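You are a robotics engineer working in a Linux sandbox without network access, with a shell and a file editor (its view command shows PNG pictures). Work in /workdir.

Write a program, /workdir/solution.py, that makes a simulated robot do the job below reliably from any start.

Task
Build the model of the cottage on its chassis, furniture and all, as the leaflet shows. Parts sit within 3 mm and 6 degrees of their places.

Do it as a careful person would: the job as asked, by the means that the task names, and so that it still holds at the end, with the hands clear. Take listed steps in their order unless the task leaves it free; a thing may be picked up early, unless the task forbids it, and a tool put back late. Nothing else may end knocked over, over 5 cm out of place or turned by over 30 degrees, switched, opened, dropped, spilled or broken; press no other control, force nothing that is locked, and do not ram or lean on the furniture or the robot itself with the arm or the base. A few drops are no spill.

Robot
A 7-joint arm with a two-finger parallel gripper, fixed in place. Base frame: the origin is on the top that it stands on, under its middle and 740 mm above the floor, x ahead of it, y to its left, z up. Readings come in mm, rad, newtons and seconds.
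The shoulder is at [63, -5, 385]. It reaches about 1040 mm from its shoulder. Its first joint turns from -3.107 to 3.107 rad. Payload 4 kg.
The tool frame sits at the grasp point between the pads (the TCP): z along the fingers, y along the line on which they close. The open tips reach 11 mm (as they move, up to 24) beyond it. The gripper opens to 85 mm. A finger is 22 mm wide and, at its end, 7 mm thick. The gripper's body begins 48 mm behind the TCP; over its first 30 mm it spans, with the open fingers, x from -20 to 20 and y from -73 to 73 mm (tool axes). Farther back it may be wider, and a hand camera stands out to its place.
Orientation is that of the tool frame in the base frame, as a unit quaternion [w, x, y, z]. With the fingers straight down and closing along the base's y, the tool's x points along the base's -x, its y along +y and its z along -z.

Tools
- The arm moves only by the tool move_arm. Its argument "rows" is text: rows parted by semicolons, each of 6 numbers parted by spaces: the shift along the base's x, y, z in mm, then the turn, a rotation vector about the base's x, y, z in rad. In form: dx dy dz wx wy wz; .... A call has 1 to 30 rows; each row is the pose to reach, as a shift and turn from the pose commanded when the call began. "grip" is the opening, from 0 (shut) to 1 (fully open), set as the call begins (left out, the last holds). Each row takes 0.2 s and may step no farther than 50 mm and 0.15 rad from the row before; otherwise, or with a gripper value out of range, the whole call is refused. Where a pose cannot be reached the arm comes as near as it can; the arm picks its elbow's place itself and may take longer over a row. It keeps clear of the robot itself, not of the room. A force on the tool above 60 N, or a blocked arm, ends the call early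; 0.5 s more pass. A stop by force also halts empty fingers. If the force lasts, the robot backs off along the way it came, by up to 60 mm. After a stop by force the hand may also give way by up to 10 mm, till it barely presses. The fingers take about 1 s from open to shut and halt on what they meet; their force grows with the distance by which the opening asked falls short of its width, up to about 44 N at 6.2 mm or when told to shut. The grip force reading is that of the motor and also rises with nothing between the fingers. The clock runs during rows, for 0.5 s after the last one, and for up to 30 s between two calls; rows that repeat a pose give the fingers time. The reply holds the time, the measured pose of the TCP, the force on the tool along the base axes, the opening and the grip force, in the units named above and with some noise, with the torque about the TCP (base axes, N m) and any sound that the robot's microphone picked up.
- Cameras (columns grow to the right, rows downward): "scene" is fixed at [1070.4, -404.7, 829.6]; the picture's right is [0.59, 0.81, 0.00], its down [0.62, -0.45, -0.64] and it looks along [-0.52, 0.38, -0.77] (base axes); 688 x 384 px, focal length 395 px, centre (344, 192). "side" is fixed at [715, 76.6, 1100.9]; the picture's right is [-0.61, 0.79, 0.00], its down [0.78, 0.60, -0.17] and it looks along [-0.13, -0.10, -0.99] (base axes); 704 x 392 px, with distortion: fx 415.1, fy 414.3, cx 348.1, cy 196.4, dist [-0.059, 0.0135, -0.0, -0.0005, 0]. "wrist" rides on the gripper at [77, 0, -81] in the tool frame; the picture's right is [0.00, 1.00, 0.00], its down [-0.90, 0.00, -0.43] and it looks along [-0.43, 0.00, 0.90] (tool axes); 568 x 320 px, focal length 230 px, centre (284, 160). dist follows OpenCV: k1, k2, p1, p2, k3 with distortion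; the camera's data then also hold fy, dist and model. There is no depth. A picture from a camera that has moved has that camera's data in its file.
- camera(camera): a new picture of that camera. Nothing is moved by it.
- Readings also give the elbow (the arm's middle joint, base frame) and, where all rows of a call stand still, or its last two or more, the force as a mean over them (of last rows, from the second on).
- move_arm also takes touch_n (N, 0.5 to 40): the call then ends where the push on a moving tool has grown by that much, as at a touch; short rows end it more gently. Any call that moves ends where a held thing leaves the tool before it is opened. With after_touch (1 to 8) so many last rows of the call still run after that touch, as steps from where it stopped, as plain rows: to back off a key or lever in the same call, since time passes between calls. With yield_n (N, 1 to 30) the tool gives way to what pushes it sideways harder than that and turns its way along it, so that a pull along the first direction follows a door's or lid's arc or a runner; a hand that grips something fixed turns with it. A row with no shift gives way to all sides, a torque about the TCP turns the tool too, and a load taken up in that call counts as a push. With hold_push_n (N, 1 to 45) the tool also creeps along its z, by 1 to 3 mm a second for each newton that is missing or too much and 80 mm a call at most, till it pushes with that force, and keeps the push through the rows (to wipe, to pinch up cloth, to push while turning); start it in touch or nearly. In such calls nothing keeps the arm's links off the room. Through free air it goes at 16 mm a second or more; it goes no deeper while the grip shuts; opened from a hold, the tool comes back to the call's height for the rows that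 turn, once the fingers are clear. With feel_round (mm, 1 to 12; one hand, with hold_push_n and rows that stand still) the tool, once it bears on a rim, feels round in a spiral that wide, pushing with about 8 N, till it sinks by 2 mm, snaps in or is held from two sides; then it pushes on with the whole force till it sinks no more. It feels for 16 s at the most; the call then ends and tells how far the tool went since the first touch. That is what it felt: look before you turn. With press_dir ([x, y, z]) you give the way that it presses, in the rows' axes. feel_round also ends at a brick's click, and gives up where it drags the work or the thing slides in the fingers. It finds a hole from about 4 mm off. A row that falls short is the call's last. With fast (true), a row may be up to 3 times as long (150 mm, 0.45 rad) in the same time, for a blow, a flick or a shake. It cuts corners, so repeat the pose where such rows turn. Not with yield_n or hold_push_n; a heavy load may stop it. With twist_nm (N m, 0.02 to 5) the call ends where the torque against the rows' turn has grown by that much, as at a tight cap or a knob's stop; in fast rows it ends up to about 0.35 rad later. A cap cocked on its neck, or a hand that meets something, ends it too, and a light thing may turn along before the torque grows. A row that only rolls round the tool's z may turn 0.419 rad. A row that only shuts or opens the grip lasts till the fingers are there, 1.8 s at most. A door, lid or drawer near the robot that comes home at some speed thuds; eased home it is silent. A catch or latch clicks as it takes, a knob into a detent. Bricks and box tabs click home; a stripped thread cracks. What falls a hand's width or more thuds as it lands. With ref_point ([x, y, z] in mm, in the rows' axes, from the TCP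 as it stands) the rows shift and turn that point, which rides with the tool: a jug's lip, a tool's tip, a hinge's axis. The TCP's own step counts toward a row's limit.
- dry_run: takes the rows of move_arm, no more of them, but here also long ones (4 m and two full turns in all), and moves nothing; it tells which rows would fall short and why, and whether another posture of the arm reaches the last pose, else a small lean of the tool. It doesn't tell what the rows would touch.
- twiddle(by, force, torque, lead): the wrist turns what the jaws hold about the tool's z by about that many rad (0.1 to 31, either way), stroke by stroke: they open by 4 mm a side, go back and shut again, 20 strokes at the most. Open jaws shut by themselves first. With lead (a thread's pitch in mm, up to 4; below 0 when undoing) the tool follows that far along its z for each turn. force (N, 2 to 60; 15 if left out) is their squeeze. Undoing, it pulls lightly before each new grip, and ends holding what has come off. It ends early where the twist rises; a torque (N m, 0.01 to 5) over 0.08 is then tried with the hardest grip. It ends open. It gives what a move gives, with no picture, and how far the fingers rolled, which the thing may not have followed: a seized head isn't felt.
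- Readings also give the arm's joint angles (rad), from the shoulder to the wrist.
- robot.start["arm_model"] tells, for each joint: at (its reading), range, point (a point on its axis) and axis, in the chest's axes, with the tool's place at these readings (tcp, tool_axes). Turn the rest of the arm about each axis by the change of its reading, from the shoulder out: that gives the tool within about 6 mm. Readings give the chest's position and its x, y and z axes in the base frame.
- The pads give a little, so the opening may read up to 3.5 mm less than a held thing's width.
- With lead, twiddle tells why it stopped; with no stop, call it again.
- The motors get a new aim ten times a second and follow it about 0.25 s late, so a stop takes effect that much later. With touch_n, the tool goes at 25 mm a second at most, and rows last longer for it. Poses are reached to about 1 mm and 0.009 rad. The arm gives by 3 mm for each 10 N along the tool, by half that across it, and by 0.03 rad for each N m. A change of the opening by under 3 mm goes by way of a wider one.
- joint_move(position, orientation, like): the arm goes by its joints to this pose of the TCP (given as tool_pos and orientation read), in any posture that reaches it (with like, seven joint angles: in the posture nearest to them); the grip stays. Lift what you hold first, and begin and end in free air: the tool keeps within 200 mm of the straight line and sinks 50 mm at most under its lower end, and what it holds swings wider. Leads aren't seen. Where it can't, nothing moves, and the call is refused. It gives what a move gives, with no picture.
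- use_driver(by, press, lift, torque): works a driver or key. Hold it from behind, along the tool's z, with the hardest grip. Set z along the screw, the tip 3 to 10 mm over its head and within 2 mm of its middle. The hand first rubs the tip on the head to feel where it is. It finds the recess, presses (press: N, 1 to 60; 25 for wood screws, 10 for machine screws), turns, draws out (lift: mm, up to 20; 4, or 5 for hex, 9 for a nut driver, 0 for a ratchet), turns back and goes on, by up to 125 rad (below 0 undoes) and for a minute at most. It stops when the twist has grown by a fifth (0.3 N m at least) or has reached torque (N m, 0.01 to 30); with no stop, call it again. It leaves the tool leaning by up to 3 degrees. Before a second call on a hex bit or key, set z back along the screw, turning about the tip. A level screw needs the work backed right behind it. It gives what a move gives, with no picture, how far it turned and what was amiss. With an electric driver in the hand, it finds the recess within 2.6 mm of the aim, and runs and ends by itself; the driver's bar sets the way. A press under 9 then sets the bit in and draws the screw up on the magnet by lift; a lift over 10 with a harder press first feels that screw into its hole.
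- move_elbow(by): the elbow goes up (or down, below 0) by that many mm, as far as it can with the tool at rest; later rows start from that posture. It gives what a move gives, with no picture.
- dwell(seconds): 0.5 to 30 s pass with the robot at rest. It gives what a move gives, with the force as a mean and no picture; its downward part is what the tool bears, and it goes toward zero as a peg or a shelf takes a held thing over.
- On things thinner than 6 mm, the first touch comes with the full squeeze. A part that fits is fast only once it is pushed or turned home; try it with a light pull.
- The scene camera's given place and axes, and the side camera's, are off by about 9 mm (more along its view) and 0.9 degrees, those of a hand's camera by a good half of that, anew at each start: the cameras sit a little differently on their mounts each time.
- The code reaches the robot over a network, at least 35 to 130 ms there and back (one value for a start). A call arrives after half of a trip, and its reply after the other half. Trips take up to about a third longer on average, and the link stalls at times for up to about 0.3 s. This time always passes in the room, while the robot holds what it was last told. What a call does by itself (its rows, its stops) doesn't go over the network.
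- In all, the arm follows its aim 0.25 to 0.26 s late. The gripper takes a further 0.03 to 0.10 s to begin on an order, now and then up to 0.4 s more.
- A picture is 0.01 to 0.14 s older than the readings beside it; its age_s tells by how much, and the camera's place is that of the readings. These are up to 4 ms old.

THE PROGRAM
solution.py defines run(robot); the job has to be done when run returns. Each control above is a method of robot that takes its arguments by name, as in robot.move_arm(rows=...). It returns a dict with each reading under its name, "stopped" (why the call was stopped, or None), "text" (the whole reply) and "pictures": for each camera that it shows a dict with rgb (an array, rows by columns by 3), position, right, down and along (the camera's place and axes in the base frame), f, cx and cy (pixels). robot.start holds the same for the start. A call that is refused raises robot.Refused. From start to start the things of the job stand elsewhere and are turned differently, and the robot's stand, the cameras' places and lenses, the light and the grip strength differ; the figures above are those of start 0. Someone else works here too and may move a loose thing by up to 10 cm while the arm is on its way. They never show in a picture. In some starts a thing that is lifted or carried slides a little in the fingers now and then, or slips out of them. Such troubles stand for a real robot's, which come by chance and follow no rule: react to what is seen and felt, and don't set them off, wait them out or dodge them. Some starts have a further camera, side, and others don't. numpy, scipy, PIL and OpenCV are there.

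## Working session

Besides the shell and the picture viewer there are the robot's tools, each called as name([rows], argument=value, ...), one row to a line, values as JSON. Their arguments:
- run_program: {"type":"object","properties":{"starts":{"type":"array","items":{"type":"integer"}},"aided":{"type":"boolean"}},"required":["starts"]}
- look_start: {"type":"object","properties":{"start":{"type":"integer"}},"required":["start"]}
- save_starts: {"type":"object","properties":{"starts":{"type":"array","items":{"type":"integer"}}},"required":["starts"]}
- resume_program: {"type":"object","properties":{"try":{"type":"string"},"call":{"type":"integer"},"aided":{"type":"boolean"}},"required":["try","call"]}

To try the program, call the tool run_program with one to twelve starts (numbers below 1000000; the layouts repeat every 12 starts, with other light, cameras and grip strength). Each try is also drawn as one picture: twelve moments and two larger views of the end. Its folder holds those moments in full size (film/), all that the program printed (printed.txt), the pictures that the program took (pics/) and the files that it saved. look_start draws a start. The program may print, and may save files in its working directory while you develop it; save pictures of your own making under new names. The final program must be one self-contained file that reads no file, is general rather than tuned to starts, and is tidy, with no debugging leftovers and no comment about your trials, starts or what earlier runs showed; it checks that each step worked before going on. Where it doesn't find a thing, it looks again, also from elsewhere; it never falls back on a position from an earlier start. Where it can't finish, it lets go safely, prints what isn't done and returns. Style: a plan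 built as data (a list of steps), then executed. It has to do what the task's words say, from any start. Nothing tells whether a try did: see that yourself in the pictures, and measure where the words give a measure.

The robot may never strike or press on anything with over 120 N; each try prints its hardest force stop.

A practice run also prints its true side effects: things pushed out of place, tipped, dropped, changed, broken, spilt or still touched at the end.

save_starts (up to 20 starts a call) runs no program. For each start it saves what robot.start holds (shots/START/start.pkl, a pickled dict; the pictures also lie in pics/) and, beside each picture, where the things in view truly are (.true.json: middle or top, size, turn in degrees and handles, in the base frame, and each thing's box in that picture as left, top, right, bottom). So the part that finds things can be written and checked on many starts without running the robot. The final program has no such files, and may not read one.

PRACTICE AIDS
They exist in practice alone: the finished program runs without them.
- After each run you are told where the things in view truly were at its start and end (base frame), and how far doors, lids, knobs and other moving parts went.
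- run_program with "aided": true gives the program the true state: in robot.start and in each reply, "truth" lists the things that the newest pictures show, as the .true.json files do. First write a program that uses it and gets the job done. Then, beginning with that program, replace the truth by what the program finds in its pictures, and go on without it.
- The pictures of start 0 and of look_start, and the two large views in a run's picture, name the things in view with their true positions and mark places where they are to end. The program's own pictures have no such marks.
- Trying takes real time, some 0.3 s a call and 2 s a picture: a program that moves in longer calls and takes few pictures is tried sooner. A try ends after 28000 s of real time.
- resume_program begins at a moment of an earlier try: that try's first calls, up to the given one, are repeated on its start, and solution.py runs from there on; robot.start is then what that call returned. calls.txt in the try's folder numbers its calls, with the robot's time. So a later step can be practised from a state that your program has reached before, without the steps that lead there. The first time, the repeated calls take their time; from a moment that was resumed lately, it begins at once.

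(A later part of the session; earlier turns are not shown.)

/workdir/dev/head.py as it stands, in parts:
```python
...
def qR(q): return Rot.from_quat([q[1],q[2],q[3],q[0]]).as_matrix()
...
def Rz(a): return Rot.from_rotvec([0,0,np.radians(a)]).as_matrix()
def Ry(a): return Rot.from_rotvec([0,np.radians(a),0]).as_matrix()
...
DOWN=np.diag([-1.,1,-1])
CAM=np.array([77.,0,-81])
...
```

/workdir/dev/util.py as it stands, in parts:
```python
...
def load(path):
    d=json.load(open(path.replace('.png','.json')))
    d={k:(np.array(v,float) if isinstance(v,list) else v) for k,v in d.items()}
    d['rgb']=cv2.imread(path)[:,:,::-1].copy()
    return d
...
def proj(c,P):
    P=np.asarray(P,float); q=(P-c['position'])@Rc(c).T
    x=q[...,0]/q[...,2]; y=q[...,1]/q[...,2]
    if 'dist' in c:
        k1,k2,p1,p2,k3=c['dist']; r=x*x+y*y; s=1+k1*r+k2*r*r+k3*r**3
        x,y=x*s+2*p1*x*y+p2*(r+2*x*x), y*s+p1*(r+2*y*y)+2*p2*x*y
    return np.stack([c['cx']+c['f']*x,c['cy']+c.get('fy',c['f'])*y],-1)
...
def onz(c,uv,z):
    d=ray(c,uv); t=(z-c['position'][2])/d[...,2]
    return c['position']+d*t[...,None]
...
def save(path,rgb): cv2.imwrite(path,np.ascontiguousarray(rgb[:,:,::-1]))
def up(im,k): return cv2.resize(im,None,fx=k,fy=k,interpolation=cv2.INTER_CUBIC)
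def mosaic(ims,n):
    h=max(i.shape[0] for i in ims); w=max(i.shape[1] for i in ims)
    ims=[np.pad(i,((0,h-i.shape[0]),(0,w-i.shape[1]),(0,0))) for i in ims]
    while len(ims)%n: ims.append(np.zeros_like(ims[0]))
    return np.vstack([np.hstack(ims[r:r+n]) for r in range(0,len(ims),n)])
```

View /tmp/b.png

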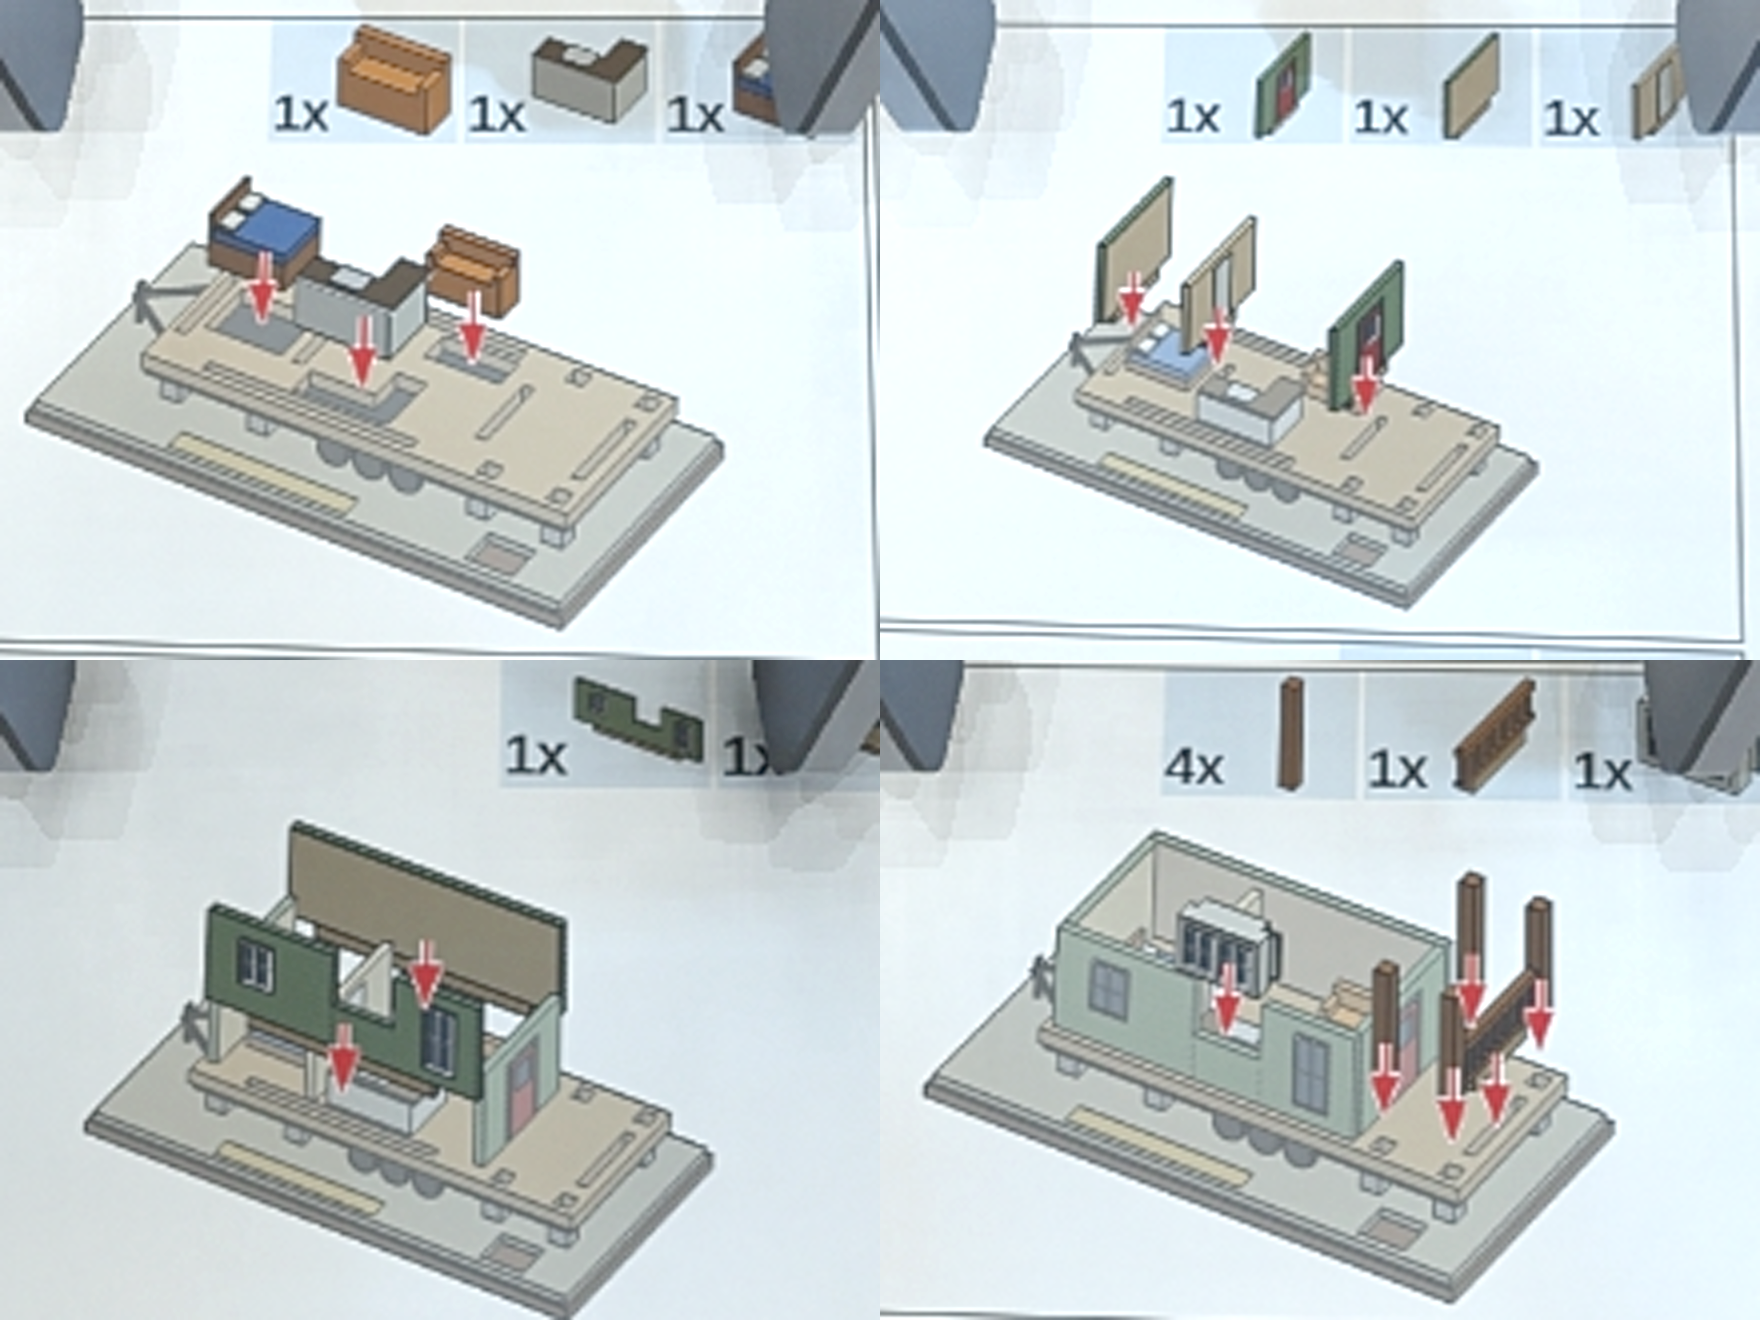

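View /tmp/c.png

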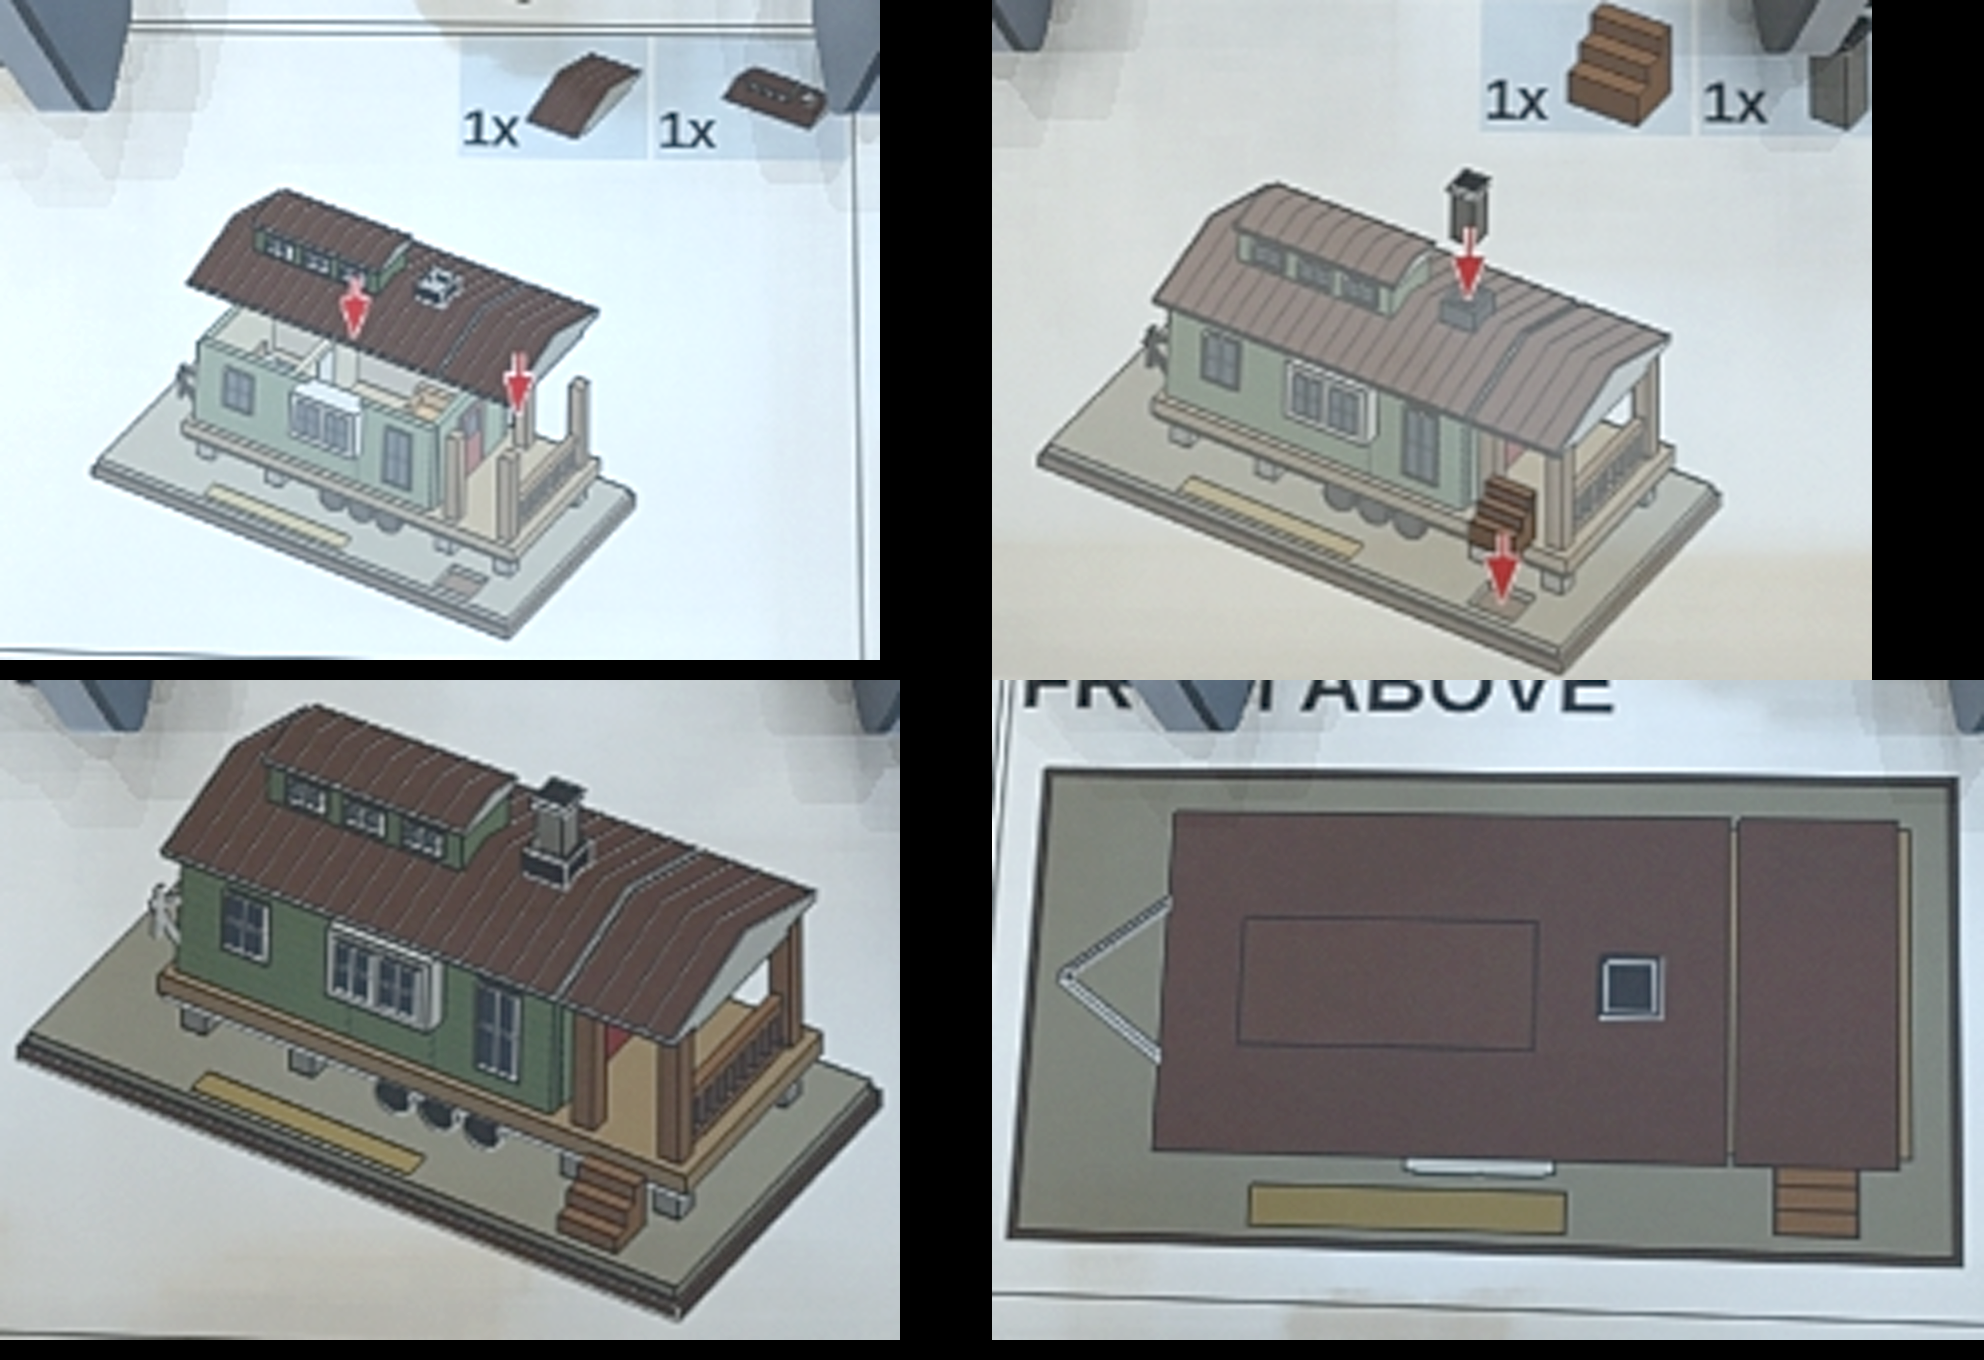

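```bash
cd /workdir
python3 -c "
import json
print(json.load(open('shots/4/pics/000_wrist.true.json'))['things'][:4])
"
cd dev; python3 -c "
from util import *
b=load('../shots/2/pics/000_side.png')
for n,p,z in [('proof',(520,186),15),('steps',(490,224),15),('chim',(525,223),25)]: print(n,onz(b,np.array(p),z))
b=load('../shots/3/pics/000_side.png')
for n,p,z in [('proof',(477,294),15),('steps',(460,337),15),('chim',(323,230),25)]: print(n,onz(b,np.array(p),z))
s=pickle.load(open('../shots/0/start.pkl','rb'))['arm_model']
from scipy.spatial.transform import Rotation as Rot
# zero configuration
for i in range(0,12,4):
    s=pickle.load(open(f'../shots/{i}/start.pkl','rb'))['arm_model']
    P=np.array(s['point']);A=np.array(s['axis']);t=np.array(s['tcp']);T=np.array(s['tool_axes'])
    for j in range(7):
        R=Rot.from_rotvec(-A[j]*s['at'][j]).as_matrix(); o=P[j].copy()
        P[j+1:]=(P[j+1:]-o)@R.T+o; A[j+1:]=A[j+1:]@R.T; t=R@(t-o)+o; T=T@R.T
    print(np.round(P,1).tolist(),np.round(A,3).tolist(),np.round(t,1),np.round(T,3).tolist())
"
```

```text
[{'name': 'model chassis', 'centre': [298.0, 364.0, 23.0], 'size': [330.0, 168.0, 46.0], 'yaw': 96.0, 'tilt': 0, 'foot_top_z': [0.0, 46.0]}, {'name': 'long wall', 'centre': [312.0, 44.0, 48.0], 'size': [190.0, 6.0, 78.0], 'yaw': 95.0, 'tilt': 0, 'foot_top_z': [9.0, 87.0], 'box': [0, 293, 55, 308]}, {'name': 'notched wall', 'centre': [367.0, 49.0, 48.0], 'size': [190.0, 6.0, 78.0], 'yaw': 95.0, 'tilt': 0, 'foot_top_z': [9.0, 87.0], 'box': [0, 294, 85, 320]}, {'name': 'end wall', 'centre': [426.0, -3.0, 48.0], 'size': [89.0, 6.0, 78.0], 'yaw': 95.0, 'tilt': 0, 'foot_top_z': [9.0, 87.0], 'box': [15, 308, 33, 320]}]
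proof [243.19974966 254.95548894  15.        ]
steps [362.51618208 262.1371426   15.        ]
chim [306.15958555 319.6115494   25.        ]
proof [415.7107855   52.40296776  15.        ]
steps [523.01011905  56.44965055  15.        ]
chim [ 453.22553806 -336.90064843   25.        ]
[[60.0, 0.0, -128.3], [60.0, -5.4, 0.0], [60.0, -11.8, 210.4], [60.0, -5.4, 420.8], [60.1, 1.0, 629.3], [60.1, 1.2, 735.2], [60.1, 1.3, 902.7]] [[0.0, 0.0, 1.0], [-0.0, 1.0, 0.0], [-0.0, 0.0, -1.0], [0.0, 1.0, 0.0], [-0.0, -0.0, -1.0], [0.0, 1.0, -0.0], [-0.0, -0.0, -1.0]] [  60.1    1.3 1044.7] [[-1.0, -0.0, 0.0], [0.0, -1.0, 0.0], [0.0, 0.0, 1.0]]
[[60.0, 0.0, -128.3], [60.0, -5.3, 0.0], [60.0, -11.8, 210.4], [59.9, -5.4, 420.8], [59.9, 1.0, 629.3], [59.9, 1.2, 735.1], [59.9, 1.4, 902.6]] [[0.0, 0.0, 1.0], [0.0, 1.0, 0.0], [0.0, -0.0, -1.0], [0.0, 1.0, 0.0], [0.0, 0.0, -1.0], [0.0, 1.0, -0.0], [0.0, -0.0, -1.0]] [  59.9    1.4 1044.6] [[-1.0, 0.0, -0.0], [-0.0, -1.0, 0.0], [-0.0, 0.0, 1.0]]
[[60.0, 0.0, -128.3], [60.0, -5.4, 0.0], [60.0, -11.7, 210.4], [60.0, -5.4, 420.8], [60.1, 1.0, 629.3], [60.1, 1.1, 735.2], [60.1, 1.4, 902.7]] [[0.0, 0.0, 1.0], [0.0, 1.0, 0.0], [-0.0, -0.0, -1.0], [0.0, 1.0, -0.0], [-0.0, -0.0, -1.0], [-0.0, 1.0, -0.0], [-0.0, 0.0, -1.0]] [  60.1    1.4 1044.7] [[-1.0, -0.0, 0.0], [0.0, -1.0, -0.0], [0.0, -0.0, 1.0]]
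```

```bash
cd /workdir; cat >> dev/head.py <<'E'
ALONG=np.array([-0.43,0,0.903])
def wrap(a): return (a+180)%360-180
class Arm2(Arm):
    """pose = (p, yaw, tilt); R = Rz(yaw) Ry(-tilt) DOWN ; tilt>0: fingers point forward (camera more oblique)"""
    def __init__(s,robot):
        super().__init__(robot); s.tilt=0
        az=s.az(s.p); q7=np.degrees(robot.start['joint angles'][6])
        s.yaw=360*round((q7-180+az)/360); s.log=[]
    def az(s,p): return np.degrees(np.arctan2(p[1],p[0]-60))
    def RR(s,yaw,tilt): return Rz(yaw)@Ry(-tilt)@DOWN
    def to(s,p,yaw=None,tilt=None,**kw):
        p=np.array(p,float); tilt=s.tilt if tilt is None else tilt
        if yaw is None: yaw=s.yaw
        else:
            w=p-310*s.RR(yaw,tilt)[:,2]
            yaw=wrap(180-s.az(w)+yaw)-180+s.az(w)
        n=int(np.ceil(max(1,np.linalg.norm(p-s.p)/45,(abs(yaw-s.yaw)+abs(tilt-s.tilt))/8)))
        P=[(s.p+(p-s.p)*t,s.RR(s.yaw+(yaw-s.yaw)*t,s.tilt+(tilt-s.tilt)*t)) for t in np.arange(1,n+1)/n]
        P+=[P[-1]]*2
        while P:
            c,P=P[:20],P[20:]
            rows=';'.join(' '.join('%.4f'%v for v in np.r_[a-s.p,Rot.from_matrix(b@s.R.T).as_rotvec()]) for a,b in c)
            s.last=s.r.move_arm(rows=rows,**kw); s.p,s.R=c[-1]
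            e=np.array(s.last['tool_pos'])-s.p; ew=Rot.from_matrix(qR(s.last['orientation'])@s.R.T).as_rotvec()
            if np.linalg.norm(e)>8 or np.linalg.norm(ew)>.03 or s.last['stopped']:
                print('SHORT',s.last['text']); s.p=np.array(s.last['tool_pos']); s.R=qR(s.last['orientation'])
        s.yaw,s.tilt=yaw,tilt
        print('to',np.round(p),round(yaw),tilt,'err',np.round(e,1),np.round(ew,3),s.last['joint angles'])
        return s.last
    def view(s,tag,target,yaw,tilt,dist,safe=None):
        R=s.RR(yaw,tilt); p=np.array(target)-R@ALONG*dist-R@CAM
        w=p-310*R[:,2]
        if abs(wrap(180-s.az(w)+yaw))>165 or np.linalg.norm(w-[60,0,385])<255 or np.linalg.norm(w-[60,0,385])>725: print('skip',tag,yaw); return
        if safe: 
            s.to([s.p[0],s.p[1],max(safe,s.p[2])]); s.to([p[0],p[1],max(safe,p[2])],yaw,tilt)
        s.to(p,yaw,tilt); s.snap(tag)
    def snap(s,tag):
        r=s.r.camera(camera='wrist'); c=r['pictures']['wrist']
        s.log.append(dict(c,tag=tag,tool_pos=np.array(r['tool_pos']),orientation=r['orientation'],grip=r['grip_width'],truth=r.get('truth')))
        pickle.dump(s.log,open('log.pkl','wb'))
E
cat dev/head.py > solution.py; cat >> solution.py <<'E'
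def run(robot):
    a=Arm2(robot)
    T={t['name']:t for t in robot.start['truth']}
    ch=T['model chassis']; c=np.array(ch['centre']); cy=ch['yaw']; X=Rz(cy)[:,0]; Y=Rz(cy)[:,1]
    a.to([c[0],c[1],330])
    for yaw in [0,90,180,270]:
        a.view('chassis',[c[0],c[1],46],cy+yaw+(20 if yaw==270 else 0),0,250)
    for yaw in [90,180,0]:
        for x in [-90,0,90]:
            a.view('chassis',c+X*x+[0,0,23],cy+yaw,-10 if yaw!=90 else 0,135,safe=140 if x==-90 else None)
    for x in [-90,0,100]:
        a.view('chassis',c+X*x-Y*60,cy+90,35,190,safe=140 if x==-90 else None)
    items=[(n,T[n]['centre'],T[n]['yaw']) for n in ['model bed','model kitchen','model sofa','outset window']]
    items+=[('steps',[362,262,15],137),('chimney',[306,320,15],137),('porch roof',[243,255,15],100)]
    for n,p,y in items:
        for k in [0,90,180,270]:
            a.view(n,p,y+k+30,0,160 if n.startswith(('model','out')) else 185,safe=130)
    a.to([400,100,200])
E
python3 -c "
import pickle
print(pickle.load(open('/workdir/shots/2/start.pkl','rb')).keys())"
```

```text
dict_keys(['stopped', 'text', 'time_s', 'tool_pos', 'orientation', 'ft_force', 'moment', 'grip_width', 'grip_force', 'joint angles', 'elbow', 'chest position', 'chest axes', 'pictures', 'arm_model'])
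```

run_program(starts=[2], aided=true)

```text
start 2: the program crashed; ended at 6 s after 3 calls; force stops 0; side effects: none; picture: runs/005_start2/film.png
truly, at the start (base frame, mm): model chassis middle [435.0, -80.0, 23.0], turned 137.0 degrees; long wall middle [675.0, -372.0, 48.0], turned 130.0 degrees; notched wall middle [717.0, -336.0, 48.0], turned 130.0 degrees; end wall middle [796.0, -344.0, 48.0], turned 130.0 degrees; entrance wall middle [722.0, -257.0, 48.0], turned 130.0 degrees; partition wall middle [838.0, -308.0, 44.0], turned 130.0 degrees; porch railing middle [764.0, -221.0, 28.0], turned 130.0 degrees; outset window middle [473.0, 129.0, 19.0], turned -16.0 degrees; model bed middle [646.0, -54.0, 18.0], turned 83.0 degrees; model kitchen middle [608.0, 64.0, 18.0], turned -75.0 degrees; model sofa middle [494.0, 45.0, 17.0], turned 17.0 degrees; porch post middle [374.0, 169.0, 47.0], turned 118.0 degrees; porch post middle [335.0, 148.0, 47.0], turned 118.0 degrees; porch post middle [353.0, 208.0, 47.0], turned 118.0 degrees; porch post middle [314.0, 187.0, 47.0], turned 118.0 degrees; main roof middle [202.0, 100.0, 27.0], turned 139.0 degrees
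truly, at the end (base frame, mm): model chassis middle [435.0, -80.0, 23.0], turned 137.0 degrees; long wall middle [675.0, -372.0, 48.0], turned 130.0 degrees; notched wall middle [717.0, -336.0, 48.0], turned 130.0 degrees; end wall middle [796.0, -344.0, 48.0], turned 130.0 degrees; entrance wall middle [722.0, -257.0, 48.0], turned 130.0 degrees; partition wall middle [838.0, -308.0, 44.0], turned 130.0 degrees; porch railing middle [764.0, -221.0, 28.0], turned 130.0 degrees; outset window middle [473.0, 129.0, 19.0], turned -16.0 degrees; model bed middle [646.0, -54.0, 18.0], turned 83.0 degrees; model kitchen middle [608.0, 64.0, 18.0], turned -75.0 degrees; model sofa middle [494.0, 45.0, 17.0], turned 17.0 degrees; porch post middle [374.0, 169.0, 47.0], turned 118.0 degrees; porch post middle [335.0, 148.0, 47.0], turned 118.0 degrees; porch post middle [353.0, 208.0, 47.0], turned 118.0 degrees; porch post middle [314.0, 187.0, 47.0], turned 118.0 degrees; main roof middle [202.0, 100.0, 27.0], turned 139.0 degrees
to [435. -80. 330.] -360 0 err [-1.  -0.9 -0.6] [0.    0.    0.002] [0.145, 0.267, 0.457, 1.833, -0.133, 1.072, -2.779]
to [ 457. -101.  191.] -223 0 err [-0.7  0.1  0.1] [-0.005  0.004 -0.001] [-0.337, 0.543, -0.124, 1.932, 0.108, 0.677, -0.607]
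Traceback (most recent call last):
  File "solution.py", line 72, in run
    a.view('chassis',[c[0],c[1],46],cy+yaw+(20 if yaw==270 else 0),0,250)
    ~~~~~~^^^^^^^^^^^^^^^^^^^^^^^^^^^^^^^^^^^^^^^^^^^^^^^^^^^^^^^^^^^^^^^
  File "solution.py", line 61, in view
    s.to(p,yaw,tilt); s.snap(tag)
                      ~~~~~~^^^^^
  File "solution.py", line 64, in snap
    s.log.append(dict(c,tag=tag,tool_pos=np.array(r['tool_pos']),orientation=r['orientation'],grip=r['grip_width'],truth=r.get('truth')))
                                                  ~^^^^^^^^^^^^
KeyError: 'tool_pos'
```

```bash
cd /workdir; sed -i "s/tool_pos=np.array(r\['tool_pos'\]),orientation=r\['orientation'\],grip=r\['grip_width'\]/tool_pos=np.array(s.last['tool_pos']),orientation=s.last['orientation'],grip=s.last['grip_width'],keys=list(r)/" dev/head.py solution.py
```

```text
(no output)
```

run_program(starts=[2], aided=true)

```text
start 2: the program ran to its end; ended at 254 s after 155 calls; force stops 0; side effects: none; picture: runs/006_start2/film.png
truly, at the start (base frame, mm): model chassis middle [435.0, -80.0, 23.0], turned 137.0 degrees; long wall middle [675.0, -372.0, 48.0], turned 130.0 degrees; notched wall middle [717.0, -336.0, 48.0], turned 130.0 degrees; end wall middle [796.0, -344.0, 48.0], turned 130.0 degrees; entrance wall middle [722.0, -257.0, 48.0], turned 130.0 degrees; partition wall middle [838.0, -308.0, 44.0], turned 130.0 degrees; porch railing middle [764.0, -221.0, 28.0], turned 130.0 degrees; outset window middle [473.0, 129.0, 19.0], turned -16.0 degrees; model bed middle [646.0, -54.0, 18.0], turned 83.0 degrees; model kitchen middle [608.0, 64.0, 18.0], turned -75.0 degrees; model sofa middle [494.0, 45.0, 17.0], turned 17.0 degrees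; porch post middle [374.0, 169.0, 47.0], turned 118.0 degrees; porch post middle [335.0, 148.0, 47.0], turned 118.0 degrees; porch post middle [353.0, 208.0, 47.0], turned 118.0 degrees; porch post middle [314.0, 187.0, 47.0], turned 118.0 degrees; main roof middle [202.0, 100.0, 27.0], turned 139.0 degrees
truly, at the end (base frame, mm): model chassis middle [435.0, -80.0, 23.0], turned 137.0 degrees; long wall middle [675.0, -372.0, 48.0], turned 130.0 degrees; notched wall middle [717.0, -336.0, 48.0], turned 130.0 degrees; end wall middle [796.0, -344.0, 48.0], turned 130.0 degrees; entrance wall middle [722.0, -257.0, 48.0], turned 130.0 degrees; partition wall middle [838.0, -308.0, 44.0], turned 130.0 degrees; porch railing middle [764.0, -221.0, 28.0], turned 130.0 degrees; outset window middle [473.0, 129.0, 19.0], turned -16.0 degrees; model bed middle [646.0, -54.0, 18.0], turned 83.0 degrees; model kitchen middle [608.0, 64.0, 18.0], turned -75.0 degrees; model sofa middle [494.0, 45.0, 17.0], turned 17.0 degrees; porch post middle [374.0, 169.0, 47.0], turned 118.0 degrees; porch post middle [335.0, 148.0, 47.0], turned 118.0 degrees; porch post middle [353.0, 208.0, 47.0], turned 118.0 degrees; porch post middle [314.0, 187.0, 47.0], turned 118.0 degrees; main roof middle [202.0, 100.0, 27.0], turned 139.0 degrees
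002] [0.911, 0.658, 0.0, 1.993, 0.007, 0.49, -1.141]
to [308. 319. 101.] -193 0 err [-0.3 -1.5  0.9] [-0.002 -0.004  0.002] [0.908, 0.724, 0.002, 2.011, 0.005, 0.407, -1.136]
to [308. 319. 130.] -193 0 err [ 0.5 -1.1  1.5] [-0.    -0.004  0.002] [0.885, 0.656, -0.031, 1.997, 0.047, 0.489, -1.175]
to [307. 322. 130.] -103 0 err [-0.5  0.5  0.3] [-0.003  0.    -0.004] [0.62, 0.716, -0.429, 1.977, 0.539, 0.562, -0.082]
to [307. 322. 101.] -103 0 err [ 0.1 -0.7  0.4] [-0.002 -0.001 -0.004] [0.656, 0.773, -0.374, 1.991, 0.581, 0.485, -0.117]
to [307. 322. 130.] -103 0 err [1.  0.5 0.4] [-0.003  0.    -0.004] [0.618, 0.716, -0.429, 1.974, 0.538, 0.565, -0.077]
to [304. 321. 130.] -13 0 err [ 0.3 -0.8  0.8] [-0.    -0.002  0.001] [0.374, 0.848, -0.827, 1.984, 0.946, 0.75, 1.127]
to [304. 321. 101.] -13 0 err [-1.1  0.6  1.8] [-0.    -0.002  0.001] [0.417, 0.895, -0.763, 1.995, 1.014, 0.689, 1.066]
to [304. 321. 130.] -13 0 err [-1.1  0.9  1.6] [ 0.002 -0.002 -0.002] [0.38, 0.845, -0.824, 1.984, 0.939, 0.75, 1.126]
to [305. 318. 130.] -283 0 err [0.2 0.1 0.8] [-0.    -0.003  0.   ] [1.196, 0.677, 0.407, 2.018, -0.497, 0.543, -2.236]
to [305. 318. 101.] -283 0 err [1.  0.5 0.5] [-0.    -0.003  0.   ] [1.155, 0.742, 0.353, 2.025, -0.543, 0.466, -2.194]
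to [305. 318. 130.] -283 0 err [ 1.2 -0.5  0.9] [-0.    -0.003  0.   ] [1.178, 0.675, 0.386, 2.018, -0.476, 0.538, -2.251]
to [245. 253. 130.] -230 0 err [-0.5 -0.   0. ] [ 0.002 -0.001  0.002] [1.023, 0.56, 0.112, 2.299, -0.202, 0.29, -1.604]
to [245. 253. 101.] -230 0 err [-0.5  1.1  0.8] [ 0.001 -0.003  0.002] [0.995, 0.648, 0.073, 2.306, -0.225, 0.194, -1.587]
to [245. 253. 130.] -230 0 err [2.1 0.4 0.5] [ 0.002 -0.001  0.002] [1.021, 0.56, 0.117, 2.293, -0.209, 0.297, -1.592]
to [245. 257. 130.] -140 0 err [ 0.2 -0.4 -0.6] [-0.001  0.002 -0.   ] [0.756, 0.586, -0.248, 2.274, 0.438, 0.325, -0.684]
to [245. 257. 101.] -140 0 err [-0.2 -0.8 -0.2] [-0.001  0.002 -0.002] [0.822, 0.663, -0.162, 2.292, 0.478, 0.218, -0.721]
to [245. 257. 130.] -140 0 err [ 0.2 -0.2 -0.8] [ 0.     0.    -0.002] [0.757, 0.586, -0.246, 2.274, 0.436, 0.325, -0.684]
to [241. 257. 130.] -50 0 err [-0.2 -1.4 -0.6] [ 0.003 -0.004 -0.001] [0.497, 0.668, -0.621, 2.278, 0.935, 0.466, 0.377]
to [241. 257. 101.] -50 0 err [-2.1  1.1 -0.2] [ 0.003 -0.004 -0.001] [0.602, 0.724, -0.49, 2.29, 1.059, 0.367, 0.257]
skip porch roof 400
to [400. 100. 200.] -50 0 err [-0.2  0.7 -3.6] [ 0.003 -0.004 -0.001] [-0.358, 0.632, -0.913, 2.089, 0.731, 0.773, 1.248]
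```

```bash
cd /workdir/dev; grep -c SHORT ../runs/006_start2/printed.txt; grep skip ../runs/006_start2/printed.txt; python3 -c "
from util import *
L=pickle.load(open('../runs/006_start2/log.pkl','rb'))
print([(i,l['tag']) for i,l in enumerate(L)], L[0]['keys'])
save('/tmp/a.png',mosaic([L[i]['rgb'] for i in [0,1,4,5,6,8,13,14,15]],3))
from scipy.spatial.transform import Rotation as Rot
for l in L[::5]:
    q=l['orientation']; R=Rot.from_quat([q[1],q[2],q[3],q[0]]).as_matrix()
    print(np.round(R.T@(l['position']-l['tool_pos']),2), np.round(R.T@l['along'],4), np.round(R.T@l['right'],4),l['age_s'])
"
```

```text
0
skip chassis 137.0
skip outset window 14.0
skip porch roof 400
[(0, 'chassis'), (1, 'chassis'), (2, 'chassis'), (3, 'chassis'), (4, 'chassis'), (5, 'chassis'), (6, 'chassis'), (7, 'chassis'), (8, 'chassis'), (9, 'chassis'), (10, 'chassis'), (11, 'chassis'), (12, 'chassis'), (13, 'chassis'), (14, 'chassis'), (15, 'model bed'), (16, 'model bed'), (17, 'model bed'), (18, 'model bed'), (19, 'model kitchen'), (20, 'model kitchen'), (21, 'model kitchen'), (22, 'model kitchen'), (23, 'model sofa'), (24, 'model sofa'), (25, 'model sofa'), (26, 'model sofa'), (27, 'outset window'), (28, 'outset window'), (29, 'outset window'), (30, 'steps'), (31, 'steps'), (32, 'steps'), (33, 'steps'), (34, 'chimney'), (35, 'chimney'), (36, 'chimney'), (37, 'chimney'), (38, 'porch roof'), (39, 'porch roof'), (40, 'porch roof')] ['stopped', 'text', 'taken', 'truth', 'pictures']
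[ 77.7   -0.71 -82.05] [-4.317e-01  9.000e-04  9.020e-01] [2.700e-03 9.999e-01 3.000e-04] 0.021
[ 77.81   0.67 -81.77] [-0.4303 -0.0021  0.9027] [0.0011 1.     0.0029] 0.023
[ 7.768e+01 -1.000e-02 -8.201e+01] [-4.322e-01 -9.000e-04  9.018e-01] [2.0000e-04 1.0001e+00 1.1000e-03] 0.049
[ 77.02  -0.93 -82.04] [-0.4315  0.0015  0.9022] [-1.000e-04  9.999e-01 -1.600e-03] 0.048
[ 76.18  -0.52 -81.78] [-0.4304  0.0014  0.9026] [ 2.2e-03  1.0e+00 -5.0e-04] 0.05
[ 77.34   0.93 -82.04] [-0.4307 -0.0019  0.9024] [9.0e-04 1.0e+00 2.6e-03] 0.035
[ 7.767e+01 -7.000e-02 -8.241e+01] [-0.4305 -0.0015  0.9025] [-5.0e-04  1.0e+00  1.2e-03] 0.027
[ 76.98   0.7  -81.99] [-0.4298 -0.0017  0.9029] [8.0e-04 1.0e+00 2.2e-03] 0.048
[ 76.07   0.95 -82.21] [-0.4283 -0.0019  0.9037] [1.0e-04 1.0e+00 2.2e-03] 0.042
```

View /tmp/a.png

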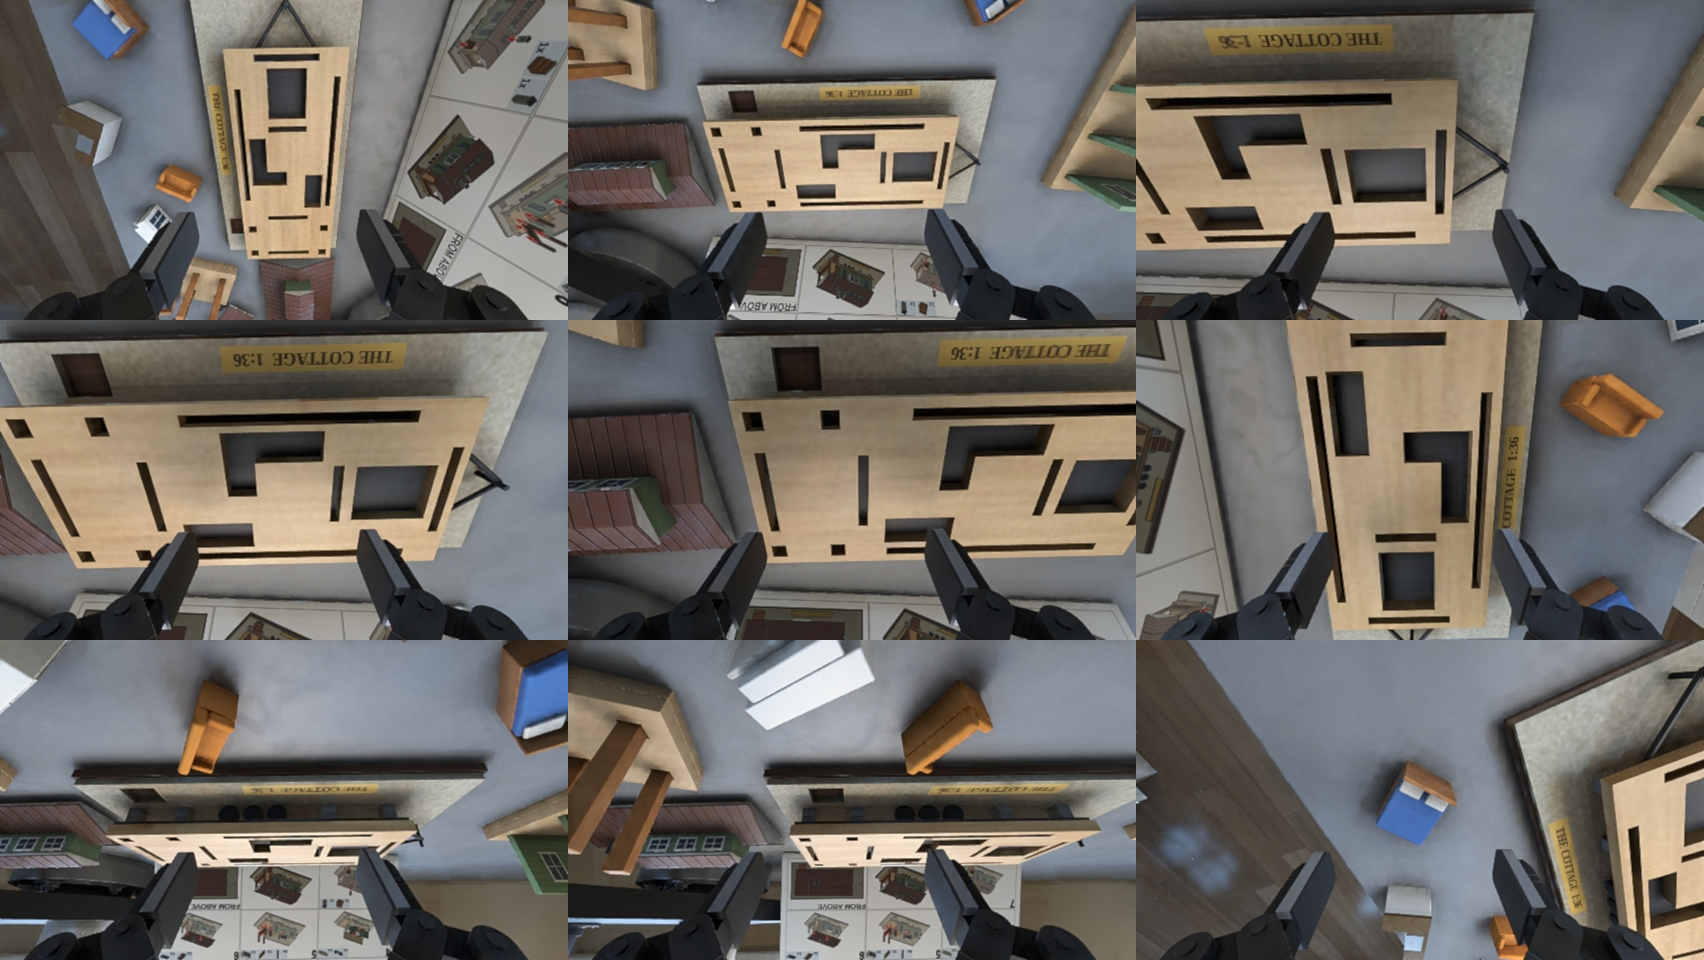

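```bash
cd /workdir/dev; cat >> util.py <<'E'
def Rz(a):
    c,s=np.cos(np.radians(a)),np.sin(np.radians(a)); return np.array([[c,-s,0],[s,c,0],[0,0,1]])
def rect(c,o,yaw,z,xr,yr,k,grid=10,axes=None):
    xs=np.arange(xr[0],xr[1],1/k); ys=np.arange(yr[1],yr[0],-1/k)
    X,Y=np.meshgrid(xs,ys)
    L=np.stack([X,Y,0*X+z],-1) if axes is None else np.stack([X,0*X+z,Y],-1) if axes=='xz' else np.stack([0*X+z,X,Y],-1)
    P=L@Rz(yaw).T+[o[0],o[1],0]
    uv=(proj(c,P)-0.5).astype(np.float32)
    im=cv2.remap(c['rgb'],uv[...,0],uv[...,1],cv2.INTER_CUBIC)
    if grid:
        for x in range(int(np.ceil(xr[0]/grid))*grid,int(xr[1]),grid):
            u=int((x-xr[0])*k); im[::4,u]=(0,255,255); cv2.putText(im,str(x),(u+1,10),0,.33,(255,255,0))
        for y in range(int(np.ceil(yr[0]/grid))*grid,int(yr[1]),grid):
            v=min(int((yr[1]-y)*k),im.shape[0]-1); im[v,::4]=(0,255,255); cv2.putText(im,str(y),(1,v-1),0,.33,(255,255,0))
    return im
E
python3 -c "
from util import *
L=pickle.load(open('../runs/006_start2/log.pkl','rb'))
save('/tmp/a.png',mosaic([rect(L[1],(435,-80),137,46,(-170,170),(-90,90),4.5)],1))
save('/tmp/b.png',mosaic([up(l['rgb'][105:215,229:339],3) for l in L[15:38]],6))
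"
```

```text
(no output)
```

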